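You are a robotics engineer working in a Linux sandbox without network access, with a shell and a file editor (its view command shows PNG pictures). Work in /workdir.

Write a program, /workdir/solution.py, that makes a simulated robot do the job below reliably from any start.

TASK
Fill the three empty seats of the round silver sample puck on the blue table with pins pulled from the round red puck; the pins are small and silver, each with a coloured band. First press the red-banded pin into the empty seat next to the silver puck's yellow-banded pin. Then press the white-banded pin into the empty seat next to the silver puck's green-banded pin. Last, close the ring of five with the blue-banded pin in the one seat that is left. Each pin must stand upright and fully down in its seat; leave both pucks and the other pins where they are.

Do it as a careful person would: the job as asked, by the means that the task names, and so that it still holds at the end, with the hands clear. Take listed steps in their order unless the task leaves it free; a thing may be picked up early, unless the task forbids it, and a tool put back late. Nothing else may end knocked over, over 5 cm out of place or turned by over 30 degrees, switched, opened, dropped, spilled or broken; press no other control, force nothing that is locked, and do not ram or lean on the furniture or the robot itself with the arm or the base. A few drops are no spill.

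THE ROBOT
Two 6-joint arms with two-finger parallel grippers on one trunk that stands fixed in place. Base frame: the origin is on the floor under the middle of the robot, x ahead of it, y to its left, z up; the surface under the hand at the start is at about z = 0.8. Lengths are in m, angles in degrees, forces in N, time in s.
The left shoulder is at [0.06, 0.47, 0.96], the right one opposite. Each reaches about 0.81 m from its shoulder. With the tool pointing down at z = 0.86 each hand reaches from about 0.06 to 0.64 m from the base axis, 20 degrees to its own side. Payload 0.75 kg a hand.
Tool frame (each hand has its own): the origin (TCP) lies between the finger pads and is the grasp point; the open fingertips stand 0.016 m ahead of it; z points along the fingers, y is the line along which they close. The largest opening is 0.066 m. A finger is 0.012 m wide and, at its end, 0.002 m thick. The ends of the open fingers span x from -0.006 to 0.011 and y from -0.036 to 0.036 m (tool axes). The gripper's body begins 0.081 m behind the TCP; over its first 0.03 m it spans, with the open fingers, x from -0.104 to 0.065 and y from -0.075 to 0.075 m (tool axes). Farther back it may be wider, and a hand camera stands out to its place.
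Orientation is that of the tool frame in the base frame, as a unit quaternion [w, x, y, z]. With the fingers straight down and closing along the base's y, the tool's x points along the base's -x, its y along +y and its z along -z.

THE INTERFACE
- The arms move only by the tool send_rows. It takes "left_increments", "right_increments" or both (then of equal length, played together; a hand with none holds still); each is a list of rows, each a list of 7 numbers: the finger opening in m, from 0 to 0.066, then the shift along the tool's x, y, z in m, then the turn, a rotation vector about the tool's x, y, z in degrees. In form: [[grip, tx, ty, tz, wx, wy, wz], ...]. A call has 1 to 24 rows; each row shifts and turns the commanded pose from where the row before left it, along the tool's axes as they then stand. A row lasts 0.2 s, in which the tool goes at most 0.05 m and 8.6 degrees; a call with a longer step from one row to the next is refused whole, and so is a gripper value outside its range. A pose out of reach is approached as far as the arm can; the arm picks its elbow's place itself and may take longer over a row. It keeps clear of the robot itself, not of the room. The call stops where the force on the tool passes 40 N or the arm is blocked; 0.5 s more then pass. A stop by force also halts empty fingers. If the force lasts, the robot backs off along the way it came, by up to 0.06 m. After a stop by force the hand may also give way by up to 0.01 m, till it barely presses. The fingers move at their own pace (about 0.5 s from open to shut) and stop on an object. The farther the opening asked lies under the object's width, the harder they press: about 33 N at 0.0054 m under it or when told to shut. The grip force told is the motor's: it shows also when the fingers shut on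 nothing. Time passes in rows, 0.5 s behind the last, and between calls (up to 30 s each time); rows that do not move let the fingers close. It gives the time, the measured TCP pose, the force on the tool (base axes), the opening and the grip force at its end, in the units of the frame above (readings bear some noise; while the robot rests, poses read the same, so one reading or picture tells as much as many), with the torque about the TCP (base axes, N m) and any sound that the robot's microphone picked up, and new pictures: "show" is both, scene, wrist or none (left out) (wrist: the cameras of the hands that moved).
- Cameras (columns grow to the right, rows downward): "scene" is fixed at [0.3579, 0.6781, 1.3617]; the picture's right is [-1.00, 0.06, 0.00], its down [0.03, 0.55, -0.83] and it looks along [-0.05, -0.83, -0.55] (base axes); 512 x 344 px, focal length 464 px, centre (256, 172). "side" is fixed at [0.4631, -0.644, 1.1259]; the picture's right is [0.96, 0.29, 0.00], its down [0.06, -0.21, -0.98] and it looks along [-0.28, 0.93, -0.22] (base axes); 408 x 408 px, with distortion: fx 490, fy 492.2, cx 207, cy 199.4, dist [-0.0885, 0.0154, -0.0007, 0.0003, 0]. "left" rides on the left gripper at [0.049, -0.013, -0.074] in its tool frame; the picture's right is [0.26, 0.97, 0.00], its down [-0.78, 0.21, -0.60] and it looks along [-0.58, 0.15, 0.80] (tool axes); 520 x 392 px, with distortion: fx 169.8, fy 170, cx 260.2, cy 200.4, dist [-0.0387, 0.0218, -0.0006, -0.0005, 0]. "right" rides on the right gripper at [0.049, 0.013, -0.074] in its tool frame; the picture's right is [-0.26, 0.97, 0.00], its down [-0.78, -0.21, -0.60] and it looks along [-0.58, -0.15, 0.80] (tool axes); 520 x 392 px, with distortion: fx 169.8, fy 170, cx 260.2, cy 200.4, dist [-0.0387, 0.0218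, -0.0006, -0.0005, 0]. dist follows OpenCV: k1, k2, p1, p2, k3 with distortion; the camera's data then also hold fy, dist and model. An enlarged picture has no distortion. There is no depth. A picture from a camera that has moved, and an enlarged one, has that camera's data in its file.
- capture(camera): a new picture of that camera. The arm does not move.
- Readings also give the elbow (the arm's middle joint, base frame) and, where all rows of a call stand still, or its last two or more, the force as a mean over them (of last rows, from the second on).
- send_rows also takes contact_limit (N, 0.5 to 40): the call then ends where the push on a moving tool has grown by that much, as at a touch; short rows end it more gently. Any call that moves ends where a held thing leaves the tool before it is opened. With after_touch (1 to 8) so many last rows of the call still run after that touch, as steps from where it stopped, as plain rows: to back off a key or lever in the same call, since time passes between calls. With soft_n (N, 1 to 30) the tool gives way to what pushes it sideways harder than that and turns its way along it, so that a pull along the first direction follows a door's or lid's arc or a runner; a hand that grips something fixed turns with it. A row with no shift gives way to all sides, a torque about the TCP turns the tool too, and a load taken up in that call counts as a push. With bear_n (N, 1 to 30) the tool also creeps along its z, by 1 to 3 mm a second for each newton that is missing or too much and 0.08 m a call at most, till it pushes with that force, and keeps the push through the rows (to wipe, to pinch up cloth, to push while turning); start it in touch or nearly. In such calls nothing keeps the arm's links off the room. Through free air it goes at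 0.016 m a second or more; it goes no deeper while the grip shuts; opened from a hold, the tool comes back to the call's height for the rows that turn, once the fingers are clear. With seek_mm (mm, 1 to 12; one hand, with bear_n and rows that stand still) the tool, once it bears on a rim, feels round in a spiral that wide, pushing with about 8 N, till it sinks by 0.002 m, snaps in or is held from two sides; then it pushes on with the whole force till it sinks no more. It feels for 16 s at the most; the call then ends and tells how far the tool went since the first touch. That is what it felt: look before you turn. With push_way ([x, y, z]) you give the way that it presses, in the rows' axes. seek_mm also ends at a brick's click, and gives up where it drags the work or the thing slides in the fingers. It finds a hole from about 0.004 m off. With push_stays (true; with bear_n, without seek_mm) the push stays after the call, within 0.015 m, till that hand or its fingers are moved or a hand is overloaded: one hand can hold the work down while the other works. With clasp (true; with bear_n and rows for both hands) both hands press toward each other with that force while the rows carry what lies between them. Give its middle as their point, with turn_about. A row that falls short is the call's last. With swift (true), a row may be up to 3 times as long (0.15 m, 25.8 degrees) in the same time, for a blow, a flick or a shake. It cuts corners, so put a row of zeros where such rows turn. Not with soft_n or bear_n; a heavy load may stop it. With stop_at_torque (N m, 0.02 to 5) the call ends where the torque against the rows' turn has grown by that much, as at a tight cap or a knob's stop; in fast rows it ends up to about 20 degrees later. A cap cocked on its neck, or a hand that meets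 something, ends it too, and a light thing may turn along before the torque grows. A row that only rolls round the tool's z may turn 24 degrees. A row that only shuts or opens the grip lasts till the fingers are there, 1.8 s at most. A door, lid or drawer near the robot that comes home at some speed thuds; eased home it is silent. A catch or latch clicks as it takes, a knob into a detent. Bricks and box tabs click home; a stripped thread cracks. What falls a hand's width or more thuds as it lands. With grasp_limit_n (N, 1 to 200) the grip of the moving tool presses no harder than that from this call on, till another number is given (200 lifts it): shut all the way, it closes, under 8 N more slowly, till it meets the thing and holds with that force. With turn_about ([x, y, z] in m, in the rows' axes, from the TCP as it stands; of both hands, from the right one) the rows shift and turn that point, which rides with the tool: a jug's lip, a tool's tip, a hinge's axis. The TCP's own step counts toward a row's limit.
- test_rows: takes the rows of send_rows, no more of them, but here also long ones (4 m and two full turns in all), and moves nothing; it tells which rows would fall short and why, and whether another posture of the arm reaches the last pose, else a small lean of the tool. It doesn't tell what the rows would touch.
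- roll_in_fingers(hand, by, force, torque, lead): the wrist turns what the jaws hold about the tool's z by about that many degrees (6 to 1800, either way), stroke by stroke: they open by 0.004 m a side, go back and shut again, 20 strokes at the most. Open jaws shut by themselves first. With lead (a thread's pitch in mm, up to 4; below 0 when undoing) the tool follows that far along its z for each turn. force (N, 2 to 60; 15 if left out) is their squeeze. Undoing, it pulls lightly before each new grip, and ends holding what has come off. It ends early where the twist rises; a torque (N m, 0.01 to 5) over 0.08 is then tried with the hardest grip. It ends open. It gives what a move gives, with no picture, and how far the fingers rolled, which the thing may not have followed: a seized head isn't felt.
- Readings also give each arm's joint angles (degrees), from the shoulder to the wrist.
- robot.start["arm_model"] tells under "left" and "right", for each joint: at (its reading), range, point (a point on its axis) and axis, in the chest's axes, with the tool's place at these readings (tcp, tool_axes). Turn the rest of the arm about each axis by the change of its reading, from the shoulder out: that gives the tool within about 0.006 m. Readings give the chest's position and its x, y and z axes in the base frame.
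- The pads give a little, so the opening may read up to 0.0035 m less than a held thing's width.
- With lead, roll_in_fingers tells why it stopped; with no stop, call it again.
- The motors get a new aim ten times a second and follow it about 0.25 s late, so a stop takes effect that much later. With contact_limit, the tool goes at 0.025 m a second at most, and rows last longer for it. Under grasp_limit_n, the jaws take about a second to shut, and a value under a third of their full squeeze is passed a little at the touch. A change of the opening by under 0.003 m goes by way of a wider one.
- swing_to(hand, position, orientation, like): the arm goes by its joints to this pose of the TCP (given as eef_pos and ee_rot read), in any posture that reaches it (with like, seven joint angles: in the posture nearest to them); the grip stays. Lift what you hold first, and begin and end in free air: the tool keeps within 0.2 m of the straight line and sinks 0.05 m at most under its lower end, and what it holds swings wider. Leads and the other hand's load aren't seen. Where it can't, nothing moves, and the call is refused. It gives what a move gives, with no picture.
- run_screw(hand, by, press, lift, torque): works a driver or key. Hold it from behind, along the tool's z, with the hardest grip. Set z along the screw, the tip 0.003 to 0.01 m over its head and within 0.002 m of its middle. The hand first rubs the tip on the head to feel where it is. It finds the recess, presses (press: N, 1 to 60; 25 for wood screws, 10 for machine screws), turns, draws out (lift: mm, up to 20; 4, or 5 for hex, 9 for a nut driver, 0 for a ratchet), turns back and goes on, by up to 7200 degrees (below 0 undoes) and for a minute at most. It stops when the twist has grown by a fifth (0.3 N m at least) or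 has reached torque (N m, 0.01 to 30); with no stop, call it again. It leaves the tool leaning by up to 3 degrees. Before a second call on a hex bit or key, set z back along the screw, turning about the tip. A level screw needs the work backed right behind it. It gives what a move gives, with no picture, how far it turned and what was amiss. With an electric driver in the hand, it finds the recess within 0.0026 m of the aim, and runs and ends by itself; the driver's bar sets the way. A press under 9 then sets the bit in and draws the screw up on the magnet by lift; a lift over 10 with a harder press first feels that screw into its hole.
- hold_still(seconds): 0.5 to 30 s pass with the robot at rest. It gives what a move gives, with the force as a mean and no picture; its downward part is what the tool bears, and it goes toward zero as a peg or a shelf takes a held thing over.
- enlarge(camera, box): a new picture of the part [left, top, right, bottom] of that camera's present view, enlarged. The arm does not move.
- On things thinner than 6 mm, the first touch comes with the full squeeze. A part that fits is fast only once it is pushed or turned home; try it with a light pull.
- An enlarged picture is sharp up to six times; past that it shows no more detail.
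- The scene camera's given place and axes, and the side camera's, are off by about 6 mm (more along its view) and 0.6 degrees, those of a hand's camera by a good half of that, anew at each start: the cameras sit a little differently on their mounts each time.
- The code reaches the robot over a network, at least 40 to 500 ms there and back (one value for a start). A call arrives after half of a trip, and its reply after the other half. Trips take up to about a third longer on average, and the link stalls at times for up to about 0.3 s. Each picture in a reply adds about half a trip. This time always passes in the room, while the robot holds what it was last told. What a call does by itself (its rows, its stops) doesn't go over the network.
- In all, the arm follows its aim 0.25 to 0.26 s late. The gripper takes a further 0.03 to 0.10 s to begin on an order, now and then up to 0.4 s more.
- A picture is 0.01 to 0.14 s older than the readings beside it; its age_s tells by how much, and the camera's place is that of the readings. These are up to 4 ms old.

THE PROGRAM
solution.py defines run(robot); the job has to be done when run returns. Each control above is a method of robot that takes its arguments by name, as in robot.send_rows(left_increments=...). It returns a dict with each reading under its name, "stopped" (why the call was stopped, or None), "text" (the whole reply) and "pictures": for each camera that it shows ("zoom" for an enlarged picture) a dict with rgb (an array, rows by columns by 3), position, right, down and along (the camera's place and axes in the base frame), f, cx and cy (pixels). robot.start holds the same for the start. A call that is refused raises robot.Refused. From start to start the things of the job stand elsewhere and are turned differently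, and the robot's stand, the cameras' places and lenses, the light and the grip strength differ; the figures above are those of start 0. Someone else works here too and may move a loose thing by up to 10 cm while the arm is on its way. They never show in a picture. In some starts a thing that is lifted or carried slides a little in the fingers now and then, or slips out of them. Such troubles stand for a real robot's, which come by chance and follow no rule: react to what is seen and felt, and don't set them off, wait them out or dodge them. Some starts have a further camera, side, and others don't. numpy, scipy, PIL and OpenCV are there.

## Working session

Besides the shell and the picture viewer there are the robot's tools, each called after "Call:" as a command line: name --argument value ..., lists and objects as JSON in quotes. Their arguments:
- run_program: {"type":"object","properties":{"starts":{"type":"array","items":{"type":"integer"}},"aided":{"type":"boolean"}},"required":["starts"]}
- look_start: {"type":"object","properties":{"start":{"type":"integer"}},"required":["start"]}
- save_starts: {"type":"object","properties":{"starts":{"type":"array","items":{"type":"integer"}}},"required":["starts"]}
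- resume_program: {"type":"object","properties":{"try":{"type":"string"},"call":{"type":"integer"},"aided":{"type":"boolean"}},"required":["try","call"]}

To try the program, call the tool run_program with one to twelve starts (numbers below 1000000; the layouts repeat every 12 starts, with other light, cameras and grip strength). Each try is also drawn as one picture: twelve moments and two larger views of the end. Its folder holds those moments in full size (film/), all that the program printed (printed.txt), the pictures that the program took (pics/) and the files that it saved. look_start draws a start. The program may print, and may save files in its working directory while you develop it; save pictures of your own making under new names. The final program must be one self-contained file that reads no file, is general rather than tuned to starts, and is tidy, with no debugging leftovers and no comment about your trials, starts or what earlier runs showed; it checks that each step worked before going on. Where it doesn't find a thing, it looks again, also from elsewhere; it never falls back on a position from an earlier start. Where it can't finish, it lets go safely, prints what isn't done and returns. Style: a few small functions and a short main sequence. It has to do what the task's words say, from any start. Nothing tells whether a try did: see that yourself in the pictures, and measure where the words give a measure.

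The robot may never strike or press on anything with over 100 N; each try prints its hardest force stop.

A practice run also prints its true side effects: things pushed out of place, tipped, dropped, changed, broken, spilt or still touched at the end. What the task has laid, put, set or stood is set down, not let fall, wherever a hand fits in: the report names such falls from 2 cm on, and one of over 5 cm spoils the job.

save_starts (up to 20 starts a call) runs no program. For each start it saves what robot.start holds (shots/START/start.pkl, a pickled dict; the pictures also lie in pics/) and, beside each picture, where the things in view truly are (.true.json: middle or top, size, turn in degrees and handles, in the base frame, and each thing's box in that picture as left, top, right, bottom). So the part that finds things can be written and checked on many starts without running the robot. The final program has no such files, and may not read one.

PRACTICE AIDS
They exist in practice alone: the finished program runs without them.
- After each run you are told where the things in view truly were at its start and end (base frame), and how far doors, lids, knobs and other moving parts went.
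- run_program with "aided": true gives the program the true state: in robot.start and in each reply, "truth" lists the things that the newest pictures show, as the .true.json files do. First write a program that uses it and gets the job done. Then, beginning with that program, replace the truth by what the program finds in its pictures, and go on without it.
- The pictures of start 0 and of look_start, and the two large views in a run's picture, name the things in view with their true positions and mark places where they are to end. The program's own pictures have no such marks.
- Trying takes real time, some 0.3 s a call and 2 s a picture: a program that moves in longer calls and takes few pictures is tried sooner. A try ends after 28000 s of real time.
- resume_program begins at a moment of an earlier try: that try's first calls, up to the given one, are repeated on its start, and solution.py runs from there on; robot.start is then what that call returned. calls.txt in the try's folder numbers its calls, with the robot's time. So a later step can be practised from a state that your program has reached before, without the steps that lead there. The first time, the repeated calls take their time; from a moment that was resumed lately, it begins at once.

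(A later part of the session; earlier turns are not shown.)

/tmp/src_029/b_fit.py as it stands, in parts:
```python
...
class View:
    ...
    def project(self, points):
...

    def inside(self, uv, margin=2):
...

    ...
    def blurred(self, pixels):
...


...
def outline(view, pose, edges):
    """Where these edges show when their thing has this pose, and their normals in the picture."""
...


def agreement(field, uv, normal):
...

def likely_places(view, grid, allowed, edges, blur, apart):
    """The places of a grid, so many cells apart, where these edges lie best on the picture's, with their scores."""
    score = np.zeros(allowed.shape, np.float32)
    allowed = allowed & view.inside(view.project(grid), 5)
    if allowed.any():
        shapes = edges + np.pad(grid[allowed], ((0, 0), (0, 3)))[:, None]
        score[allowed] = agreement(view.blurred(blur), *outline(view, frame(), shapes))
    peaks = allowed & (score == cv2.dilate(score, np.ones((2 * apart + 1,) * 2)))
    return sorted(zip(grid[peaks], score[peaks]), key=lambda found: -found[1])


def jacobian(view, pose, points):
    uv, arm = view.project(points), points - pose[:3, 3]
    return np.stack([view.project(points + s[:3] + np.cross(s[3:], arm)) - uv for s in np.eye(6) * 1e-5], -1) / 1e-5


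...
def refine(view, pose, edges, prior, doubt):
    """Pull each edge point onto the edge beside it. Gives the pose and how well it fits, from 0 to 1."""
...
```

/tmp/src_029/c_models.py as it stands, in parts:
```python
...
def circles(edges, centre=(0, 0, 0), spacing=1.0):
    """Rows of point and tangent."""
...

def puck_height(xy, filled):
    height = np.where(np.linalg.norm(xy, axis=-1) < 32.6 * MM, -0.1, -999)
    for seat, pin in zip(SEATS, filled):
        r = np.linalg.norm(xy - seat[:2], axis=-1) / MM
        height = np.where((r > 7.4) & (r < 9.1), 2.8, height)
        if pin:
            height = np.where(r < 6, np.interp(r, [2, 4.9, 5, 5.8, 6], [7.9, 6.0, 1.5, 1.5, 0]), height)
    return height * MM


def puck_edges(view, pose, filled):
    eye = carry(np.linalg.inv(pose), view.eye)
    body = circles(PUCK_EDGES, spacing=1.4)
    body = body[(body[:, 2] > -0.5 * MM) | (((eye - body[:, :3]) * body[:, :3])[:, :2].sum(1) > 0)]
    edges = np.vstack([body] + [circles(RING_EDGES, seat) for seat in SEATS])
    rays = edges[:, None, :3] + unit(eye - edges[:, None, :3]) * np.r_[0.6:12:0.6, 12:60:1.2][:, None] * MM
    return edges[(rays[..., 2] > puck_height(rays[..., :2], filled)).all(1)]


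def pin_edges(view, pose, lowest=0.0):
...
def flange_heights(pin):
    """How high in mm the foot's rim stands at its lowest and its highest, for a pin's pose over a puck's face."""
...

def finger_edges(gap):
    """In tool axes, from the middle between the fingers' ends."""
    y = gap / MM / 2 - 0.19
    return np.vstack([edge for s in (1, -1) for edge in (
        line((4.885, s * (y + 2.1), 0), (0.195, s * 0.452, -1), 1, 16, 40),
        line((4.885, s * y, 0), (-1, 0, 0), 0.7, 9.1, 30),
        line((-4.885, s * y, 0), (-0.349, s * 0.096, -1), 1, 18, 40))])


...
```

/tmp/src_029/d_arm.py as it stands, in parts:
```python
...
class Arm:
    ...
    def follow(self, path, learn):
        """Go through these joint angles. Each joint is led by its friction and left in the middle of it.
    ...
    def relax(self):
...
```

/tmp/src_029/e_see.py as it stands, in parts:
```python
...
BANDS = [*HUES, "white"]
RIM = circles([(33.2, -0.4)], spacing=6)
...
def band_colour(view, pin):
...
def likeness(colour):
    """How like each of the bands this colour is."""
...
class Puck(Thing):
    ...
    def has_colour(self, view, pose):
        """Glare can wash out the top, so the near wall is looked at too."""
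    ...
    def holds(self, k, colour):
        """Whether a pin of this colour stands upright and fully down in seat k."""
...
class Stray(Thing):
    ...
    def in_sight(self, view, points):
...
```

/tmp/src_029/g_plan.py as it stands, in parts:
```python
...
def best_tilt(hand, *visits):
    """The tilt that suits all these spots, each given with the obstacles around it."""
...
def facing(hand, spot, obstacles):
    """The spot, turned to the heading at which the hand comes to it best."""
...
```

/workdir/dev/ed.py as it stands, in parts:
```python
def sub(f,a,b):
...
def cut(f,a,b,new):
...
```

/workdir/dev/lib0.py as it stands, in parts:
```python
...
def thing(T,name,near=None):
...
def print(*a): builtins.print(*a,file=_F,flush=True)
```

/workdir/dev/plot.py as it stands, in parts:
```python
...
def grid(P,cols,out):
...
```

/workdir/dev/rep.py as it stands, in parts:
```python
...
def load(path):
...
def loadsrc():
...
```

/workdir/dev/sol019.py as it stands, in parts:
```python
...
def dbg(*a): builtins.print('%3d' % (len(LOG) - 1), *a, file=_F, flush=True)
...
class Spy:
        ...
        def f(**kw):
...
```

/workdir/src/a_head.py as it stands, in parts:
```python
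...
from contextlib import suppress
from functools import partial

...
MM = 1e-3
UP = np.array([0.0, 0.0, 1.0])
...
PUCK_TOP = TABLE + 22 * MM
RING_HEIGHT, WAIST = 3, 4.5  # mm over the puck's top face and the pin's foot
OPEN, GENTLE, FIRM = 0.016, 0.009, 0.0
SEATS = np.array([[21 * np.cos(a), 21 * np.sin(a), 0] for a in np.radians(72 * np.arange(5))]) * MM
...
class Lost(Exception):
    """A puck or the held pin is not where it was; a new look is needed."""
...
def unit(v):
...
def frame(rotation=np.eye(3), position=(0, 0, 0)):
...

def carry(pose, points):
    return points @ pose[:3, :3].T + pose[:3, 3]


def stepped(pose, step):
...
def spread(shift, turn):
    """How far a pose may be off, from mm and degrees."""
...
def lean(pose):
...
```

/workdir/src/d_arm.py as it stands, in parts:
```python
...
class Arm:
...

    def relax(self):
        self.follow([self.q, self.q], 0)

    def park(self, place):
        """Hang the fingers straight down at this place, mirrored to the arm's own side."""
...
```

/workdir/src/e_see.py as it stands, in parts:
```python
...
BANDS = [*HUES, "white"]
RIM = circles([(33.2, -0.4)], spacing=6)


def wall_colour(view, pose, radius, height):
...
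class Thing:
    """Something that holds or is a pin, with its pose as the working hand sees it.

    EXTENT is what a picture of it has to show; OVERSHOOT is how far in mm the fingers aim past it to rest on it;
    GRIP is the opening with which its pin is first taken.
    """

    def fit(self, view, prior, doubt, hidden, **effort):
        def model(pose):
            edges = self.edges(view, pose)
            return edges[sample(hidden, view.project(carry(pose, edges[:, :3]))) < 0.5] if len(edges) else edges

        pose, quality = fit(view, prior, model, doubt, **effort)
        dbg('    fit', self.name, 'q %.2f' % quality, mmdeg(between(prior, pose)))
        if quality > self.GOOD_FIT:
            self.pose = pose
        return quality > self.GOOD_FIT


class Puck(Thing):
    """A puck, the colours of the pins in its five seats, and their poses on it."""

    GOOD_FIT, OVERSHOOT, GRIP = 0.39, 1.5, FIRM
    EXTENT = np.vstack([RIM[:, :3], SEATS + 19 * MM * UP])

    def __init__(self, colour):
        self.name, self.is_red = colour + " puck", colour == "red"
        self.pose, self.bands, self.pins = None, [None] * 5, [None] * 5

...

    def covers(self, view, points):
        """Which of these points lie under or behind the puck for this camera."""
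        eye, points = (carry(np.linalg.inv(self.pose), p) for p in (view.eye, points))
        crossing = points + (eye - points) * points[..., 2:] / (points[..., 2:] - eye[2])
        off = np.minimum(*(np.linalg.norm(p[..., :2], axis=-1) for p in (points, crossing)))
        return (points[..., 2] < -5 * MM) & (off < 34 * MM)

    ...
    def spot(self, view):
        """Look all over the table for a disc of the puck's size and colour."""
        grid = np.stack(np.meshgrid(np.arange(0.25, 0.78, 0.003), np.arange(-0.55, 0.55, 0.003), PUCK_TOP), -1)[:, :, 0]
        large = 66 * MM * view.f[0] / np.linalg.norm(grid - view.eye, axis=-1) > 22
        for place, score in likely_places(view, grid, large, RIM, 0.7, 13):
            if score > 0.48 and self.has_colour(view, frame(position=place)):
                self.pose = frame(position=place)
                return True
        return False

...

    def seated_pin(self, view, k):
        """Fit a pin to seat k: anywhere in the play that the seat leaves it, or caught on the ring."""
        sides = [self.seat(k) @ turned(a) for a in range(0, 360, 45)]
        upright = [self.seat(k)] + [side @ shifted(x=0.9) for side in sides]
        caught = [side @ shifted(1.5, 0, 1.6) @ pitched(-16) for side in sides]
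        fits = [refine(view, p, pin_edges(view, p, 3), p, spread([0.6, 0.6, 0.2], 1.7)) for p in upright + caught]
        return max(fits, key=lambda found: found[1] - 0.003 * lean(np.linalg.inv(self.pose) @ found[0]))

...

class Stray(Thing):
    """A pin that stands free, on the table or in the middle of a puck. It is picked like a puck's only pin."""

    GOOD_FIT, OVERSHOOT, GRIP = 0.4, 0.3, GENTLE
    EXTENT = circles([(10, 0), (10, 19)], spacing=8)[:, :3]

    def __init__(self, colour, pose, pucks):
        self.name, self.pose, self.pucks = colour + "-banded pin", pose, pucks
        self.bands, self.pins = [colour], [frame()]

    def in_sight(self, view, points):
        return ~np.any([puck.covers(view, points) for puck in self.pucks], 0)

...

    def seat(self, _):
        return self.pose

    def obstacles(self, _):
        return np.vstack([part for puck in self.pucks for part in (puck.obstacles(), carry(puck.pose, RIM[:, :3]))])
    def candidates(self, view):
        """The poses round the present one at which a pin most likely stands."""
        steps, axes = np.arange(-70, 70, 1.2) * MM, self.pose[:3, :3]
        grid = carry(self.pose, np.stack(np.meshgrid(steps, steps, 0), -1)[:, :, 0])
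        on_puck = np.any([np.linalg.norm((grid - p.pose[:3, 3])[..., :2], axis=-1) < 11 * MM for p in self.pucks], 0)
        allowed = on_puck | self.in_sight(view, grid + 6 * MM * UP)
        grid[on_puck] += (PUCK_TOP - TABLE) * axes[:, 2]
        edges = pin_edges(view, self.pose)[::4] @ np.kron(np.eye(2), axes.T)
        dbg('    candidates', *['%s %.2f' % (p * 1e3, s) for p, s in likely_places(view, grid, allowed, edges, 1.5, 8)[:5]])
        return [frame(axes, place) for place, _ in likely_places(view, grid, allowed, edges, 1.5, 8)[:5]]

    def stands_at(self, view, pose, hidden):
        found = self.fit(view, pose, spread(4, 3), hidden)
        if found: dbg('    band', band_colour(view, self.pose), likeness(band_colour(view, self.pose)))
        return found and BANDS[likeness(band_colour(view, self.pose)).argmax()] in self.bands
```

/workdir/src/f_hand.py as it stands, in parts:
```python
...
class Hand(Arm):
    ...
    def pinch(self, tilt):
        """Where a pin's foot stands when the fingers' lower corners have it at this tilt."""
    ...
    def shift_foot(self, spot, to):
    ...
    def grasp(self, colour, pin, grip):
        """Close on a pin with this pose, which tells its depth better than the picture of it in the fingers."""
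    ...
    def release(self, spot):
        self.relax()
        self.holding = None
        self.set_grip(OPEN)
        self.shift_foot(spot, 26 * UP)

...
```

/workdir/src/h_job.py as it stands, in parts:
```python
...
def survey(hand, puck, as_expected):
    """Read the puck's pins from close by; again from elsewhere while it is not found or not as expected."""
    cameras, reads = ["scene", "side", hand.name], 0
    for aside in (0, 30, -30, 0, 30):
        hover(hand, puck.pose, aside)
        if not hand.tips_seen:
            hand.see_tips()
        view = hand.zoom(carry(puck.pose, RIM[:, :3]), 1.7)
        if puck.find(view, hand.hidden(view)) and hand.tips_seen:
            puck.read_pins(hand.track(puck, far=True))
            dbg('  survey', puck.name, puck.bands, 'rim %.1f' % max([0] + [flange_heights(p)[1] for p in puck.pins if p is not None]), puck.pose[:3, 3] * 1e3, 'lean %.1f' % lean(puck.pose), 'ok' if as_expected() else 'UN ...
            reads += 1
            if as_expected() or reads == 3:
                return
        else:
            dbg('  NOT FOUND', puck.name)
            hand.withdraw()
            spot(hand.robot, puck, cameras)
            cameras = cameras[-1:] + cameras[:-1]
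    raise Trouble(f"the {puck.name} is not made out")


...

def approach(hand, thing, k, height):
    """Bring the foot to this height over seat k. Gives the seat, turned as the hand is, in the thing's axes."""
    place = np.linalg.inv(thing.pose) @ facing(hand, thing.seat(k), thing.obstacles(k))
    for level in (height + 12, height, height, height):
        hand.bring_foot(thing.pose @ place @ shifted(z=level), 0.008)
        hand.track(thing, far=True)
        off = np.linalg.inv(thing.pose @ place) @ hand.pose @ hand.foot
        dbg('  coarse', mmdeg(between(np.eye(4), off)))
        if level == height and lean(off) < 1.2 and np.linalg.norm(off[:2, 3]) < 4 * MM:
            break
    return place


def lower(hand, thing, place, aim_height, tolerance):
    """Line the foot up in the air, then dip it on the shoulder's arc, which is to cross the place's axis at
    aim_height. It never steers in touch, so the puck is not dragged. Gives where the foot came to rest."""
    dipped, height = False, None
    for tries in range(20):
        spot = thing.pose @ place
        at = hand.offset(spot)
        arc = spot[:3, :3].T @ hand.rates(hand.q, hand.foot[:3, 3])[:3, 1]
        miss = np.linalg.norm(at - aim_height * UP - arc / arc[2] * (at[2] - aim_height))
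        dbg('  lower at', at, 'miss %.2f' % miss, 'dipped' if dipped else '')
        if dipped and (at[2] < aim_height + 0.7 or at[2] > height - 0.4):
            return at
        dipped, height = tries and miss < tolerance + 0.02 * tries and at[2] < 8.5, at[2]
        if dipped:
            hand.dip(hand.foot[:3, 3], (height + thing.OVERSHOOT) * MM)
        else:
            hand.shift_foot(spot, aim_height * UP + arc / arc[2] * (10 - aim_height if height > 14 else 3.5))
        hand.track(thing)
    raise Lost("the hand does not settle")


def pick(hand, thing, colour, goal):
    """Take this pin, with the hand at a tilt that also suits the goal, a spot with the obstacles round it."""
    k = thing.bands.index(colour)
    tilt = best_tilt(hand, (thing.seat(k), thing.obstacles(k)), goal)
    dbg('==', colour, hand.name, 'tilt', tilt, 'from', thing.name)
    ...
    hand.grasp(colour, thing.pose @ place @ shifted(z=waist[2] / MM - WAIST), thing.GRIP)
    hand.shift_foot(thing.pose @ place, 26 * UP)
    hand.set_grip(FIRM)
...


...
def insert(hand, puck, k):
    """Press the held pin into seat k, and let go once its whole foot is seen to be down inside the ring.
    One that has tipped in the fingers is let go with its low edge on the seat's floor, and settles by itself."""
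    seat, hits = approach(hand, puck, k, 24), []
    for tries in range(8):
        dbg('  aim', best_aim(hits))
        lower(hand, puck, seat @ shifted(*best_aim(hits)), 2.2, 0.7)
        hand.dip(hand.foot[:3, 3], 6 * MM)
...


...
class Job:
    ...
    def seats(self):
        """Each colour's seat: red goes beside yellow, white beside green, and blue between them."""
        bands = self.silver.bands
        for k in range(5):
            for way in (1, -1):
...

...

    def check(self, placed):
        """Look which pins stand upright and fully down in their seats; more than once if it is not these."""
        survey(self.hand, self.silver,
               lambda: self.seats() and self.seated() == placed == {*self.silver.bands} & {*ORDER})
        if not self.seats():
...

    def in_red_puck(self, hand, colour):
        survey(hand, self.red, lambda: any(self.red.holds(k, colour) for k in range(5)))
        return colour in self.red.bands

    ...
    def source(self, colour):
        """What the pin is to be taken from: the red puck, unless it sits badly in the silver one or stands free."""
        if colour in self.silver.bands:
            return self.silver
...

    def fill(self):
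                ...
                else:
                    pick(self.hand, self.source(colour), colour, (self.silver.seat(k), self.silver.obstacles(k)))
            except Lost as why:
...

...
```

```bash
cd /workdir; ls data | grep surv; ps aux | grep readrep | head; cat dev/readrep.py; cat dev/drop.py; cat dev/dropexp.py; cat dev/rep.py; cat dev/hook.py; nproc
```

```text
surv_029_start72.pkl
surv_029_start73.pkl
surv_029_start74.pkl
agent     8619  0.0  0.0   3528  2412 ?        S    04:59   0:00 xargs -P 1 -n1 timeout 550 python3 dev/readrep.py
agent     8633  0.0  0.0   7696  3300 ?        S    05:07   0:00 timeout 550 python3 dev/readrep.py 029_start75
agent     8736  0.0  0.0   4320  2664 ?        S    05:09   0:00 grep readrep
import sys,pickle,os,numpy as np
sys.path.insert(0,'/workdir/dev'); from rep import *
run=sys.argv[1]
g=load(f'/workdir/runs/{run}/solution.py'); L=pickle.load(open(f'/workdir/runs/{run}/log.pkl','rb')); F=Fake(L); reads=[]
P=g['Puck']; oldr=P.read_pins
def rd(s,view):
    oldr(s,view); reads.append(dict(run=run,i=F.i,pic=L[F.i][2]['pictures']['zoom'],cam=view.pose.copy(),pose=s.pose.copy(),name=s.name,bands=list(s.bands),truth=L[F.i][2].get('truth')))
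P.read_pins=rd
try: g['run'](F)
except Exception as e: print(run,repr(e))
pickle.dump(reads,open(f'/workdir/data/surv_{run}.pkl','wb')); print(run,len(reads),F.i,len(L))


# ---- dev only: let the held pin go once, somewhere on its way
import hashlib
_get = Spy.__getattr__
def _dropping(s, n):
    f = _get(s, n)
    if n != 'send_rows': return f
    def g(**kw):
        st = s.__dict__.setdefault('_st', dict(rng=np.random.default_rng(int(hashlib.md5(str(s.start['right_eef_pos']).encode()).hexdigest()[:6], 16)), n=0, carries=0))
        key = [k for k in kw if k.endswith('increments')][0]; rows = kw[key]
        if rows[0][0] > 0: st['n'] = 0
        else:
            st['n'] += 1
            if st['n'] == 1: st['carries'] += 1; st['at'] = st['rng'].choice(DROP_AT) if st['carries'] in DROP_CARRIES else -1
            if st['n'] == st['at']:
                k = int(st['rng'].uniform(0.15, 1) * (len(rows) - 3)); dbg('DROP call', st['n'], 'row', k, 'of', len(rows))
                rows = [[0.014 if i >= k else 0.0] + r[1:] for i, r in enumerate(rows)]
                r = f(**{**kw, key: rows})
                r = f(**{key: [[0.0] * 7] * 5}, show='scene')
                dbg('DROPPED', [(t['name'][:5], t['centre'], t['tilt']) for t in r['truth'] if t['name'].endswith('sample pin') and t['name'].split()[0] in ORDER])
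                return r
        return f(**kw)
    return g
Spy.__getattr__ = _dropping


# ---- dev only: drop pins over the silver puck and keep the pictures
import hashlib
SHOTS = []
def _fill(self):
    hand = self.hand
    rng = np.random.default_rng(int(hashlib.md5(str(self.robot.start['right_eef_pos']).encode()).hexdigest()[:6], 16))
    self.check(set()); seats = self.seats(); bands = list(self.silver.bands)
    for colour in ORDER:
        try:
            self.in_red_puck(hand, colour)
            k = self.red.bands.index(colour); goal = seats[colour]
            tilt = best_tilt(hand, (self.red.seat(k), self.red.obstacles(k)), (self.silver.seat(goal), self.silver.obstacles(goal)))
            dbg('==', colour, hand.name, 'tilt', tilt)
            hand.foot = hand.pinch(tilt)
            place = approach(hand, self.red, k, 22); place[:2, 3] = self.red.pins[k][:2, 3]
            h = rng.uniform(1.5, 3.5)
            for _ in range(14):
                at = hand.offset(self.red.pose @ place)
                if abs(at[0]) < 1 and abs(at[1]) < 1.5 and abs(at[2] - h) < 0.8: break
                hand.shift_foot(self.red.pose @ place, UP * (h if at[2] < 12 else 9)); hand.track(self.red)
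            dbg('  HIGH at', at)
            hand.grasp(colour, self.red.pose @ place, GENTLE)
            hand.shift_foot(self.red.pose @ place, 26 * UP); hand.see_pin()
            hover(hand, self.silver.pose); hand.track(self.silver, far=True)
            place = approach(hand, self.silver, goal, 24)
            to = np.r_[rng.normal(size=2) * rng.choice([2, 5]), rng.choice([8, 14, 24, 35])]
            hand.shift_foot(self.silver.pose @ place, to * [1, 1, 0] + UP * max(to[2], 22) if np.linalg.norm(to[:2]) > 4 else to)
            hand.see_pin(); dbg('  HELD gently', hand.offset(self.silver.pose @ place))
            hand.set_grip(FIRM); hand.set_grip(FIRM); hand.see_pin(); dbg('  HELD firmly')
            hand.holding = None; hand.set_grip(OPEN)
        except Lost as why:
            dbg('Lost', why); hand.holding = None; hand.set_grip(OPEN)
        hand.rise(45)
        for aside in (0, 30, -30):
            hover(hand, self.silver.pose, aside)
            view = hand.zoom(carry(self.silver.pose, RIM[:, :3]), 1.7)
            if self.silver.find(view, hand.hidden(view)):
                view = hand.track(self.silver, far=True); r = LOG[-1][2]
                SHOTS.append(dict(i=len(LOG) - 1, pic=r['pictures']['zoom'], cam=view.pose.copy(), pose=self.silver.pose.copy(), truth=r['truth'], colour=colour, bands=bands))
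        r = self.robot.capture(camera=hand.name)
        dbg('DROPPED', [(t['centre'], t['tilt']) for t in r['truth'] if t['name'] == colour + ' sample pin'], [t['centre'] for t in r['truth'] if t['name'] == 'silver sample puck'])
        pickle.dump(SHOTS, open('shots.pkl', 'wb'))
Job.fill = _fill
"""replay a logged run through a solution file; collect see_pin and read_pins calls"""
import pickle,sys,os,numpy as np
def load(path):
    src=open(path).read().split('import builtins, pickle')[0]
    g={'dbg':lambda *a:None,'mmdeg':lambda s:np.r_[s[:3]*1e3,np.degrees(s[3:])],'__name__':'sol'}
    exec(compile(src,path,'exec'),g); return g
def loadsrc():
    import glob
    g={'dbg':lambda *a:None,'mmdeg':lambda s:np.r_[s[:3]*1e3,np.degrees(s[3:])],'__name__':'sol'}
    exec(compile(''.join(open(f).read() for f in sorted(glob.glob('/workdir/src/*.py'))),'src','exec'),g); return g
class Fake:
    class Refused(Exception): pass
    def __init__(s,L): s.L=L; s.i=0; s.start=L[0][2]
    def __getattr__(s,n):
        def f(**kw):
            s.i+=1; assert s.L[s.i][0]==n,(s.i,n,s.L[s.i][0]); return s.L[s.i][2]
        return f
if __name__=='__main__':
    run=sys.argv[1]; g=load(f'/workdir/runs/{run}/solution.py'); L=pickle.load(open(f'/workdir/runs/{run}/log.pkl','rb')); F=Fake(L); out=[]; reads=[]
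    H=g['Hand']; old=H.see_pin; P=g['Puck']; oldr=P.read_pins
    def see(s,view=None):
        prior=s.pin.copy(); old(s,view)
        out.append(dict(i=F.i,pic=L[F.i][2]['pictures']['zoom'],cam=s.lens.pose.copy(),pose=s.pose.copy(),prior=prior,post=s.pin.copy(),close=view is not None,tips=s.tips.copy(),gap=s.gap,truth=L[F.i][2].get('truth')))
    def rd(s,view):
        oldr(s,view); reads.append(dict(i=F.i,pic=L[F.i][2]['pictures']['zoom'],cam=view.pose.copy(),pose=s.pose.copy(),name=s.name,bands=list(s.bands),truth=L[F.i][2].get('truth')))
    H.see_pin=see; P.read_pins=rd
    try: g['run'](F)
    except Exception as e: print(run,repr(e))
    os.makedirs('/workdir/data',exist_ok=True)
    pickle.dump(out,open(f'/workdir/data/pins_{run}.pkl','wb')); pickle.dump(reads,open(f'/workdir/data/reads_{run}.pkl','wb')); print(run,len(out),F.i,len(L))


import builtins, pickle, time, traceback
np.set_printoptions(precision=2, suppress=True, linewidth=220)
_F = open('out.txt', 'w'); LOG = []
def dbg(*a): builtins.print('%3d' % (len(LOG) - 1), *a, file=_F, flush=True)
def mmdeg(s): return np.r_[s[:3] * 1e3, np.degrees(s[3:])]
class Spy:
    def __init__(s, robot): s._r = robot; s.start = robot.start; s.Refused = robot.Refused; LOG.append(('start', {}, robot.start))
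    def __getattr__(s, n):
        def f(**kw):
            r = getattr(s._r, n)(**kw); LOG.append((n, kw, r))
            if r.get('stopped') or 'sound' in r['text'] or 'heard' in r['text']: dbg('   !!', n, r.get('stopped'), [l for l in r['text'].split('\n') if not l.startswith(('left_', 'right_', 'chest', 'truth'))])
            return r
        return f
_run = run
def run(robot):
    try: _run(Spy(robot))
    except Exception: dbg(traceback.format_exc()); print('EXC', traceback.format_exc().splitlines()[-1])
    finally: pickle.dump(LOG, open('log.pkl', 'wb'))
2
```

```bash
cd /workdir; cp -r src /tmp/src_030; cat dev/ed.py; python3 - <<'E'
import pickle
R=pickle.load(open('data/surv_029_start73.pkl','rb'))
print(len(R)); r=R[3]
for t in r['truth']: print(t)
print([(r['i'],r['name'],r['bands']) for r in R])
E
```

```text
def sub(f,a,b):
    s=open('/workdir/src/'+f).read(); assert s.count(a)==1,(f,a,s.count(a)); open('/workdir/src/'+f,'w').write(s.replace(a,b))
def cut(f,a,b,new):
    s=open('/workdir/src/'+f).read(); i=s.index(a); j=s.index(b,i) if b else len(s); open('/workdir/src/'+f,'w').write(s[:i]+new+s[j:])
11
{'name': 'red sample pin', 'centre': [0.559, 0.055, 0.831], 'size': [0.012, 0.012, 0.018], 'yaw': -120.0, 'tilt': 0, 'foot_top_z': [0.822, 0.84]}
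{'name': 'seat of the silver sample puck', 'top': [0.559, 0.055, 0.822], 'size': [0.014, 0.014], 'yaw': -23.0}
{'name': 'white sample pin', 'centre': [0.465, -0.068, 0.831], 'size': [0.012, 0.012, 0.018], 'yaw': -90.0, 'tilt': 0, 'foot_top_z': [0.822, 0.84]}
{'name': 'seat of the silver sample puck', 'top': [0.568, 0.016, 0.822], 'size': [0.014, 0.014], 'yaw': -23.0}
{'name': 'blue sample pin', 'centre': [0.505, -0.067, 0.831], 'size': [0.012, 0.012, 0.018], 'yaw': -90.0, 'tilt': 0, 'foot_top_z': [0.822, 0.84]}
{'name': 'seat of the silver sample puck', 'top': [0.549, 0.032, 0.822], 'size': [0.014, 0.014], 'yaw': -23.0}
{'name': 'yellow sample pin', 'centre': [0.583, 0.053, 0.831], 'size': [0.012, 0.012, 0.018], 'yaw': -23.0, 'tilt': 0, 'foot_top_z': [0.822, 0.84]}
{'name': 'green sample pin', 'centre': [0.589, 0.029, 0.831], 'size': [0.012, 0.012, 0.018], 'yaw': -23.0, 'tilt': 0, 'foot_top_z': [0.822, 0.84]}
{'name': 'silver sample puck', 'centre': [0.57, 0.037, 0.812], 'size': [0.067, 0.067, 0.025], 'yaw': -23.0, 'tilt': 0, 'foot_top_z': [0.8, 0.825]}
{'name': 'green sample pin', 'centre': [0.497, -0.044, 0.831], 'size': [0.012, 0.012, 0.018], 'yaw': -90.0, 'tilt': 0, 'foot_top_z': [0.822, 0.84]}
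{'name': 'yellow sample pin', 'centre': [0.473, -0.044, 0.831], 'size': [0.012, 0.012, 0.018], 'yaw': -90.0, 'tilt': 0, 'foot_top_z': [0.822, 0.84]}
{'name': 'red sample puck', 'centre': [0.485, -0.061, 0.812], 'size': [0.067, 0.067, 0.025], 'yaw': -90.0, 'tilt': 0, 'foot_top_z': [0.8, 0.825]}
{'name': 'left shutter button', 'centre': [0.838, 0.03, 0.863], 'handles': [[0.838, 0.03, 0.868]], 'moves': 'slides', 'axis': [0.0, 0.0, -1.0], 'now': -0.0, 'shut_open': [0.0, 0.003]}
{'name': 'x-ray off button', 'centre': [0.838, 0.12, 0.863], 'handles': [[0.838, 0.12, 0.868]], 'moves': 'slides', 'axis': [0.0, 0.0, -1.0], 'now': -0.0, 'shut_open': [0.0, 0.003]}
{'name': 'right shutter button', 'centre': [0.838, -0.06, 0.863], 'handles': [[0.838, -0.06, 0.868]], 'moves': 'slides', 'axis': [0.0, 0.0, -1.0], 'now': -0.0, 'shut_open': [0.0, 0.003]}
{'name': 'tool head', 'centre': [0.705, -0.254, 0.825], 'size': [0.066, 0.057, 0.185], 'yaw': 147.0, 'tilt': 83, 'foot_top_z': [0.776, 0.873]}
[(10, 'silver puck', ['green', 'yellow', None, None, None]), (13, 'red puck', ['blue', 'green', 'yellow', 'white', 'red']), (33, 'silver puck', ['green', 'yellow', None, None, None]), (56, 'silver puck', ['green', 'yellow', 'red', None, None]), (59, 'red puck', ['blue', 'green', 'yellow', 'white', None]), (91, 'silver puck', ['green', 'yellow', 'red', None, None]), (154, 'silver puck', ['green', 'yellow', 'red', None, None]), (159, 'silver puck', ['green', 'yellow', 'red', None, None]), (162, 'red puck', ['blue', 'green', 'yellow', None, None]), (165, 'red puck', ['blue', 'green', 'yellow', None, None]), (168, 'red puck', ['blue', 'green', 'yellow', None, None])]
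```

```bash
cd /workdir; cat > /tmp/e1.py <<'E'
import sys; sys.path.insert(0,'/workdir/dev')
from ed import *
sub('d_arm.py','''    def relax(self):
        self.follow([self.q, self.q], 0)

''','')
sub('f_hand.py','''        self.relax()
''','')
cut('b_fit.py','def likely_places','def jacobian','''def likely_poses(view, grid, allowed, edges, blur, apart):
    """The poses of a grid, so many cells apart, at which these edges lie best on the picture's, with their scores."""
    score = np.zeros(grid.shape[:2], np.float32)
    allowed = allowed & view.inside(view.project(grid[..., :3, 3]), 5)
    if allowed.any():
        turns, places = grid[allowed][:, :3, :3].swapaxes(1, 2), grid[allowed][:, None, :3, 3]
        shapes = np.concatenate([edges[:, :3] @ turns + places, edges[:, 3:] @ turns], -1)
        score[allowed] = agreement(view.blurred(blur), *outline(view, frame(), shapes))
    peaks = allowed & (score == cv2.dilate(score, np.ones((2 * apart + 1,) * 2)))
    return sorted(zip(grid[peaks], score[peaks]), key=lambda found: -found[1])


''')
sub('a_head.py','''def carry(pose''','''def square_grid(half, step):
    """Level points round the origin, from mm."""
    steps = np.arange(-half, half + step / 2, step) * MM
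    return np.stack(np.meshgrid(steps, steps, 0), -1)[:, :, 0]


def carry(pose''')
cut('c_models.py','def puck_height','def puck_edges','''def puck_height(xy, pins):
    height = np.where(np.linalg.norm(xy, axis=-1) < 32.6 * MM, -0.1, -999)
    for seat in SEATS:
        r = np.linalg.norm(xy - seat[:2], axis=-1) / MM
        height = np.where((r > 7.4) & (r < 9.1), 2.8, height)
    for pin in pins:
        r = np.linalg.norm(xy - pin[:2, 3], axis=-1) / MM
        height = np.where(r < 6, np.interp(r, [2, 4.9, 5, 5.8, 6], [7.9, 6.0, 1.5, 1.5, 0]), height)
    return height * MM


''')
sub('c_models.py','def puck_edges(view, pose, filled):','def puck_edges(view, pose, pins):')
sub('c_models.py','puck_height(rays[..., :2], filled)','puck_height(rays[..., :2], pins)')
sub('c_models.py','''def finger_edges''','''@cache
def resting_poses():
    """How a pin stands at each place of a grid on a puck: on its face, on top of the rings, or leaning on them."""
    tops = np.vstack([circles([(7.2, 0), (8.2, 0), (9.2, 0)], seat, 0.5) for seat in SEATS])[:, :3]
    ways = unit(circles([(6, 0)])[:, :3])

    def resting(place):
        under = tops[np.linalg.norm(tops - place, axis=1) < 6 * MM] - place
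        gaps = (under @ ways.T / MM).min(0, initial=1e6)
        slope = RING_HEIGHT / (6 + max(gaps.max(), 0))
        turn = np.cross(ways[gaps.argmax()], UP) * np.arctan(slope) * (gaps.max() > 0)
        return stepped(frame(position=place), np.r_[6 * slope * MM * UP, turn])

    return np.array([[resting(place) for place in row] for row in square_grid(30, 0.6)])


def finger_edges''')
sub('a_head.py','from functools import partial','from functools import cache, partial')
sub('e_see.py','''    """Something that holds or is a pin, with its pose as the working hand sees it.

    EXTENT is what a picture of it has to show; OVERSHOOT is how far in mm the fingers aim past it to rest on it;
    GRIP is the opening with which its pin is first taken.
    """
''','''    """Something that holds or is a pin, with its pose as the working hand sees it.

    `pins` gives the pose on it of each colour's pin; EXTENT is what a picture of it has to show.
    """
''')
sub('e_see.py','''        return quality > self.GOOD_FIT

''','''        return quality > self.GOOD_FIT

    def seat_of(self, colour):
        """The seat that this pin is in or over, if any."""
        near = np.linalg.norm(SEATS - self.pins.get(colour, frame())[:3, 3], axis=1) < 5 * MM
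        return near.argmax() if near.any() else None

    def is_seated(self, colour):
        """Whether this pin stands upright and fully down in a seat."""
        return self.seat_of(colour) is not None and flange_heights(self.pins[colour])[1] < 1.6

''')
cut('e_see.py','''    """A puck, the colours''','    def covers','''    GOOD_FIT = 0.39
    EXTENT = np.vstack([RIM[:, :3], SEATS + 19 * MM * UP])

    def __init__(self, colour):
        self.name, self.is_red = colour + " puck", colour == "red"
        self.pose, self.pins = None, {}

    def edges(self, view, pose):
        return puck_edges(view, pose, self.pins.values())

    def obstacles(self, but=None):
        needles = [carry(self.pose @ pin, NEEDLE) for colour, pin in self.pins.items() if colour != but]
        return np.reshape(needles, (-1, 3))

''')
sub('e_see.py','''RIM = circles([(33.2, -0.4)], spacing=6)
''','''RIM = circles([(33.2, -0.4)], spacing=6)
NEEDLE = np.outer([12, 15, 18], UP) * MM
''')
cut('e_see.py','        grid = np.stack(np.meshgrid(np.arange(0.25','        return False','''        grid = np.stack(np.meshgrid(np.arange(0.25, 0.78, 0.003), np.arange(-0.55, 0.55, 0.003), PUCK_TOP), -1)[:, :, 0]
        large = 66 * MM * view.f[0] / np.linalg.norm(grid - view.eye, axis=-1) > 22
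        for pose, score in likely_poses(view, frame(position=grid), large, RIM, 0.7, 13):
            if score > 0.48 and self.has_colour(view, pose):
                self.pose = pose
                return True
''')
cut('e_see.py','    def seated_pin','class Stray','''    def pin_fits(self, view):
        """Fit a pin in each seat's play and at the likeliest other places; seated ones rank higher."""
        play = np.vstack([SEATS] + [circles([(0.9, 0)], seat, 0.7)[:, :3] for seat in SEATS])
        others = likely_poses(view, self.pose @ resting_poses(), True, pin_edges(view, self.pose, 3)[::3], 1.5, 2)
        poses = [*self.pose @ frame(position=play), *(pose for pose, _ in others[:30])]
        fits = [refine(view, p, pin_edges(view, p, 3), p, spread([0.6, 0.6, 0.2], 1.7)) for p in poses]
        fits = [(np.linalg.inv(self.pose) @ pose, quality) for pose, quality in fits]
        return sorted(((pin, quality - 0.015 * flange_heights(pin)[1]) for pin, quality in fits), key=lambda f: -f[1])

    def read_pins(self, view):
        pins = []
        for pin, quality in self.pin_fits(view):
            if quality > 0.35 and all(np.linalg.norm(pin[:3, 3] - other[:3, 3]) > 10 * MM for other in pins):
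                pins.append(pin)
                dbg('    pin', pin[:3, 3] * 1e3, 'lean %.0f q %.2f' % (lean(pin), quality), band_colour(view, self.pose @ pin))
        match = np.reshape([likeness(band_colour(view, self.pose @ pin)) for pin in pins], (-1, 5))
        self.pins = {BANDS[band]: pins[row] for row, band in zip(*linear_sum_assignment(match, maximize=True))}


''')
cut('e_see.py','''    """A pin that stands free''','    def in_sight','''    """A pin that stands free on the table."""

    GOOD_FIT = 0.4
    EXTENT = circles([(10, 0), (10, 19)], spacing=8)[:, :3]

    def __init__(self, colour, pose, pucks):
        self.name, self.pose, self.pucks = colour + "-banded pin", pose, pucks
        self.pins = {colour: frame()}

''')
sub('e_see.py','''    def seat(self, _):
        return self.pose

''','')
cut('e_see.py','        steps, axes = np.arange(-70','    def stands_at','''        grid = self.pose @ frame(position=square_grid(70, 1.2))
        allowed = self.in_sight(view, grid[..., :3, 3] + 6 * MM * UP)
        return [pose for pose, _ in likely_poses(view, grid, allowed, pin_edges(view, self.pose)[::4], 1.5, 8)[:5]]

''')
sub('e_see.py','in self.bands','in self.pins')

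# job
sub('h_job.py',"puck.bands, 'rim %.1f' % max([0] + [flange_heights(p)[1] for p in puck.pins if p is not None])","{c: puck.seat_of(c) if puck.is_seated(c) else p[:3, 3] * 1e3 for c, p in puck.pins.items()}, 'rim %.1f' % max([0] + [flange_heights(p)[1] for p in puck.pins.values()])")
sub('h_job.py','''def approach(hand, thing, k, height):
    """Bring the foot to this height over seat k. Gives the seat, turned as the hand is, in the thing's axes."""
    place = np.linalg.inv(thing.pose) @ facing(hand, thing.seat(k), thing.obstacles(k))
''','''def visit(thing, point, colour):
    """The spot at this point of a thing, and what is in the way of the fingers that have this pin there."""
    return thing.pose @ frame(position=point), thing.obstacles(colour)


def approach(hand, thing, point, colour, height):
    """Bring the foot to this height over a point of the thing. Gives that place, turned as the hand is."""
    place = np.linalg.inv(thing.pose) @ facing(hand, *visit(thing, point, colour))
''')
sub('h_job.py','def lower(hand, thing, place, aim_height, tolerance):','def lower(hand, thing, place, aim_height, tolerance, overshoot):')
sub('h_job.py','(height + thing.OVERSHOOT)','(height + overshoot)')
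cut('h_job.py','''    """Take this pin, with''','''    hand.shift_foot(thing.pose @ place, 26''','''    """Take this pin, with the hand at a tilt that also suits the visit at the goal.
    Beside a seated pin the fingers rest on the ring; any other is taken at the height that the camera tells, gently."""
    point = carry(thing.pins[colour], WAIST * MM * UP) - WAIST * MM * UP
    overshoot, grip = (1.5, FIRM) if thing.is_seated(colour) else (0.3, GENTLE)
    tilt = best_tilt(hand, visit(thing, point, colour), goal)
    dbg('==', colour, hand.name, 'tilt', tilt, 'from', thing.name, point * 1e3, grip)
    hand.foot = hand.pinch(tilt)
    place = approach(hand, thing, point, colour, 22)
    if not any((np.abs(lower(hand, thing, place, 0, 1.0, overshoot)) < [1.3, 1.7, 1.3]).all() for _ in range(6)):
        raise Lost("the fingers do not get down beside the pin")
    hand.grasp(colour, thing.pose @ place, grip)
''')
sub('h_job.py','approach(hand, puck, k, 24), []','approach(hand, puck, SEATS[k], hand.holding, 24), []')
sub('h_job.py','2.2, 0.7)','2.2, 0.7, 1.5)')
cut('h_job.py','        bands = self.silver.bands\n','    def check','''        yellow, green = self.silver.seat_of("yellow"), self.silver.seat_of("green")
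        if yellow is None or green is None or (yellow - green) % 5 not in (1, 4):
            return {}
        return {colour: (yellow + n * (yellow - green)) % 5 for n, colour in enumerate(("red", "blue", "white"), 1)}

    def seated(self):
        return {c for c, k in self.seats().items() if self.silver.is_seated(c) and self.silver.seat_of(c) == k}

''')
sub('h_job.py','{*self.silver.bands}','{*self.silver.pins}')
sub('h_job.py','''        survey(hand, self.red, lambda: any(self.red.holds(k, colour) for k in range(5)))
        return colour in self.red.bands''','''        survey(hand, self.red, lambda: self.red.is_seated(colour))
        return colour in self.red.pins''')
sub('h_job.py','if colour in self.silver.bands:','if colour in self.silver.pins:')
sub('h_job.py','(self.silver.seat(k), self.silver.obstacles(k)))','visit(self.silver, SEATS[k], colour))')
E
python3 /tmp/e1.py; grep -n "bands\|\.seat(" src/*.py; ls data | grep surv
```

```text
src/e_see.py:20:    """How like each of the bands this colour is."""
surv_029_start72.pkl
surv_029_start73.pkl
surv_029_start74.pkl
surv_029_start75.pkl
```

```bash
cd /workdir; cat > dev/readtest.py <<'E'
import sys,pickle,glob,time,numpy as np
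sys.path.insert(0,'/workdir/dev'); from rep import *
np.set_printoptions(precision=1,suppress=True,linewidth=200)
g=loadsrc(); P=g['Puck']; V=g['View']
verbose='-v' in sys.argv; files=[a for a in sys.argv[1:] if a[0]!='-']
out=[]
old=P.pin_fits
def pf(s,v): s.fits=old(s,v); return s.fits
P.pin_fits=pf
for f in files:
    for r in pickle.load(open(f,'rb')):
        if not r['truth']: continue
        col=r.get('name','silver puck').split()[0]
        tp=[t for t in r['truth'] if t['name']==col+' sample puck']
        if not tp: continue
        c=np.array(tp[0]['centre'])
        T=[(t['name'].split()[0],(np.array(t['centre'])-c)*1e3,t['tilt'],t['centre'][2]) for t in r['truth'] if t['name'].endswith('sample pin') and np.linalg.norm((np.array(t['centre'])-c)[:2])<0.034 and t['centre'][2]<0.837]
        v=V(r['pic']); v.pose=r['cam']; p=P(col); p.pose=r['pose']
        t0=time.time(); p.read_pins(v); dt=time.time()-t0
        bad=[]; loose=[]
        for n,d,tilt,z in T:
            seated= tilt<3 and z<0.8315 and abs(np.linalg.norm(d[:2])-21)<2.5
            if n not in p.pins: bad.append(f'missed {n} {d} tilt {tilt}'); continue
            e=(p.pose[:3,:3]@g['carry'](p.pins[n],np.array([0,0,0.009])))*1e3
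            q=[q for pin,q in p.fits if pin is p.pins[n]][0]
            desc=f'{n} true {d-[0,0,10]} tilt {tilt} est {e} lean {g["lean"](p.pins[n]):.0f} q {q:.2f}'
            if np.linalg.norm(e[:2]-d[:2])>4 or p.is_seated(n)!=seated: bad.append('WRONG '+desc)
            elif not seated: loose.append(desc)
        for n in p.pins:
            if n not in [t[0] for t in T]: bad.append(f'FALSE {n} {p.pins[n][:3,3]*1e3} q %.2f'%[q for pin,q in p.fits if pin is p.pins[n]][0])
        rest=[q for pin,q in p.fits if all(np.linalg.norm(pin[:3,3]-o[:3,3])>0.01 for o in p.pins.values())]
        qs=[q for pin,q in p.fits if any(pin is o for o in p.pins.values())]
        out.append((min(qs+[9]),max(rest+[0])))
        if bad or loose or verbose: print(f.split('/')[-2:][0 if 'shots' in f else 1],r['i'],col,'%.1fs'%dt,'minq %.2f rest %.2f'%out[-1],*['\n     '+b for b in bad+loose],flush=True)
out=np.array(out); print(len(out),'min q',np.sort(out[:,0])[:8].round(2).tolist(),'max rest',np.sort(out[:,1])[-8:].round(2).tolist())
E
time python3 dev/readtest.py runs/031_start*/shots.pkl data/surv_029_start73.pkl
```

```text
031_start45 78 silver 3.8s minq 0.47 rest 0.17 
     white true [-13.  17.  12.] tilt 0 est [-12.6  18.   11.8] lean 0 q 0.47
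031_start45 81 silver 4.0s minq 0.50 rest 0.12 
     white true [-13.  17.  12.] tilt 0 est [-12.6  17.9  11.7] lean 0 q 0.50
031_start45 84 silver 4.1s minq 0.46 rest 0.16 
     white true [-13.  17.  12.] tilt 0 est [-12.7  18.   11.8] lean 1 q 0.46
031_start45 122 silver 4.1s minq 0.51 rest 0.14 
     white true [-13.  17.  12.] tilt 0 est [-12.6  17.9  11.9] lean 0 q 0.51 
     blue true [ 8. 19. 12.] tilt 0 est [ 8.7 19.  11.8] lean 0 q 0.54
031_start45 125 silver 4.4s minq 0.49 rest 0.13 
     white true [-13.  17.  12.] tilt 0 est [-12.6  17.9  11.7] lean 0 q 0.49 
     blue true [ 8. 19. 12.] tilt 0 est [ 8.8 19.1 11.6] lean 1 q 0.52
031_start45 128 silver 4.1s minq 0.48 rest 0.17 
     white true [-13.  17.  12.] tilt 0 est [-12.7  18.1  11.8] lean 0 q 0.48 
     blue true [ 8. 19. 12.] tilt 0 est [ 8.7 19.3 11.8] lean 0 q 0.58
031_start47 108 silver 4.5s minq 0.52 rest 0.11 
     blue true [-17. -17.  12.] tilt 0 est [-18.3 -16.5  10.8] lean 0 q 0.52
031_start47 111 silver 4.0s minq 0.55 rest 0.13 
     blue true [-17. -17.  12.] tilt 0 est [-18.4 -16.6  10.9] lean 1 q 0.55
031_start47 114 silver 4.0s minq 0.57 rest 0.14 
     blue true [-17. -17.  12.] tilt 0 est [-18.3 -16.4  10.8] lean 1 q 0.58
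031_start53 103 silver 4.0s minq 0.49 rest 0.19 
     missed blue [ 16. -14.  16.] tilt 108
031_start53 106 silver 4.3s minq 0.54 rest 0.15 
     missed blue [ 16. -14.  16.] tilt 108
031_start53 109 silver 4.1s minq 0.55 rest 0.19 
     missed blue [ 16. -14.  16.] tilt 108
031_start57 45 silver 4.0s minq 0.51 rest 0.23 
     missed red [19. -4. 15.] tilt 99
031_start57 48 silver 4.5s minq 0.50 rest 0.23 
     missed red [19. -4. 15.] tilt 99
031_start57 51 silver 4.5s minq 0.51 rest 0.21 
     missed red [19. -4. 15.] tilt 99
031_start57 87 silver 4.3s minq 0.54 rest 0.23 
     missed red [19. -4. 15.] tilt 99
031_start57 90 silver 4.0s minq 0.50 rest 0.26 
     missed red [19. -4. 15.] tilt 99
031_start57 93 silver 4.7s minq 0.54 rest 0.17 
     missed red [19. -4. 15.] tilt 99
031_start57 129 silver 4.2s minq 0.53 rest 0.23 
     missed red [19. -4. 15.] tilt 99 
     blue true [ 3. -2.  9.] tilt 1 est [ 3.7 -1.2  9.1] lean 1 q 0.53
031_start57 132 silver 4.2s minq 0.51 rest 0.20 
     missed red [19. -4. 15.] tilt 99 
     blue true [ 3. -2.  9.] tilt 1 est [ 3.8 -1.3  9.1] lean 0 q 0.61
031_start57 135 silver 4.4s minq 0.51 rest 0.24 
     missed red [19. -4. 15.] tilt 99 
     blue true [ 3. -2.  9.] tilt 1 est [ 3.6 -1.1  9.1] lean 1 q 0.60
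031_start96 49 silver 3.5s minq 0.53 rest 0.17 
     WRONG red true [12. 17.  9.] tilt 3 est [12.7 16.4  9.9] lean 1 q 0.57
031_start96 52 silver 4.6s minq 0.49 rest 0.16 
     WRONG red true [12. 17.  9.] tilt 3 est [12.7 16.3  9.8] lean 2 q 0.58
031_start96 55 silver 4.2s minq 0.43 rest 0.16 
     WRONG red true [12. 17.  9.] tilt 3 est [12.8 16.4  9.8] lean 1 q 0.43
031_start96 76 silver 4.7s minq 0.53 rest 0.16 
     WRONG red true [12. 17.  9.] tilt 3 est [12.8 16.3  9.8] lean 1 q 0.55
031_start96 79 silver 3.7s minq 0.51 rest 0.17 
     WRONG red true [12. 17.  9.] tilt 3 est [12.6 16.4  9.8] lean 2 q 0.60
031_start96 82 silver 4.0s minq 0.46 rest 0.14 
     WRONG red true [12. 17.  9.] tilt 3 est [12.8 16.4  9.9] lean 1 q 0.46
031_start96 105 silver 3.8s minq 0.51 rest 0.14 
     WRONG red true [12. 17.  9.] tilt 3 est [12.7 16.4  9.8] lean 1 q 0.53
031_start96 108 silver 4.0s minq 0.51 rest 0.14 
     WRONG red true [12. 17.  9.] tilt 3 est [12.8 16.3  9.7] lean 1 q 0.57
031_start96 111 silver 4.0s minq 0.41 rest 0.15 
     WRONG red true [12. 17.  9.] tilt 3 est [12.8 16.4  9.9] lean 2 q 0.41
031_start97 45 silver 3.5s minq 0.58 rest 0.18 
     red true [-10.  13.  12.] tilt 0 est [-10.7  13.1  11.6] lean 0 q 0.61
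031_start97 48 silver 4.3s minq 0.48 rest 0.15 
     red true [-10.  13.  12.] tilt 0 est [-10.8  13.1  11.6] lean 1 q 0.48
031_start97 51 silver 4.5s minq 0.55 rest 0.19 
     red true [-10.  13.  12.] tilt 0 est [-10.5  13.2  11.7] lean 0 q 0.60
031_start97 87 silver 4.3s minq 0.56 rest 0.18 
     red true [-10.  13.  12.] tilt 0 est [-10.7  13.1  11.6] lean 0 q 0.59
031_start97 90 silver 4.4s minq 0.46 rest 0.15 
     red true [-10.  13.  12.] tilt 0 est [-10.8  13.1  11.6] lean 1 q 0.46
031_start97 93 silver 4.4s minq 0.53 rest 0.22 
     red true [-10.  13.  12.] tilt 0 est [-10.6  13.2  11.7] lean 0 q 0.56
031_start97 128 silver 4.0s minq 0.56 rest 0.19 
     red true [-10.  13.  12.] tilt 0 est [-10.7  13.1  11.7] lean 0 q 0.61
031_start97 131 silver 4.3s minq 0.48 rest 0.15 
     red true [-10.  13.  12.] tilt 0 est [-10.8  13.1  11.6] lean 0 q 0.48
031_start97 134 silver 4.1s minq 0.53 rest 0.20 
     red true [-10.  13.  12.] tilt 0 est [-10.6  13.2  11.7] lean 0 q 0.61
031_start98 107 silver 4.1s minq 0.58 rest 0.11 
     blue true [-2. 13. 12.] tilt 0 est [-1.1 13.6 11.7] lean 1 q 0.62
031_start98 110 silver 3.7s minq 0.60 rest 0.13 
     blue true [-2. 13. 12.] tilt 0 est [-1.1 13.5 11.7] lean 1 q 0.60
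031_start98 113 silver 3.3s minq 0.55 rest 0.15 
     blue true [-2. 13. 12.] tilt 0 est [-1.1 13.6 11.8] lean 1 q 0.55
031_start99 116 silver 4.2s minq 0.48 rest 0.27 
     missed blue [-9. 19. 22.] tilt 11
031_start99 119 silver 4.6s minq 0.50 rest 0.23 
     missed blue [-9. 19. 22.] tilt 11
031_start99 122 silver 4.6s minq 0.52 rest 0.27 
     missed blue [-9. 19. 22.] tilt 11
surv_029_start73.pkl 33 silver 1.7s minq 0.52 rest 0.00 
     missed yellow [14. 16. 19.] tilt 0 
     missed green [19. -8. 19.] tilt 0 
     FALSE white [21.4 -0.1 -0.1] q 0.52
surv_029_start73.pkl 91 silver 2.7s minq 0.60 rest 0.05 
     missed red [-11.  18.  19.] tilt 0 
     missed yellow [13. 16. 19.] tilt 0 
     missed green [19. -8. 19.] tilt 0 
     FALSE white [21.1  0.1  0. ] q 0.60
surv_029_start73.pkl 154 silver 2.9s minq 0.37 rest 0.05 
     missed red [-10.  19.  19.] tilt 0 
     missed yellow [14. 16. 19.] tilt 0 
     missed green [20. -8. 19.] tilt 0 
     FALSE white [21.1  0.1  0. ] q 0.37
surv_029_start73.pkl 159 silver 4.5s minq 0.51 rest 0.34 
     missed white [ 1.  8. 21.] tilt 20
101 min q [0.37, 0.41, 0.43, 0.46, 0.46, 0.46, 0.46, 0.47] max rest [0.23, 0.23, 0.23, 0.24, 0.26, 0.27, 0.27, 0.34]
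real	7m17.997s
user	6m29.180s
sys	0m27.752s
```

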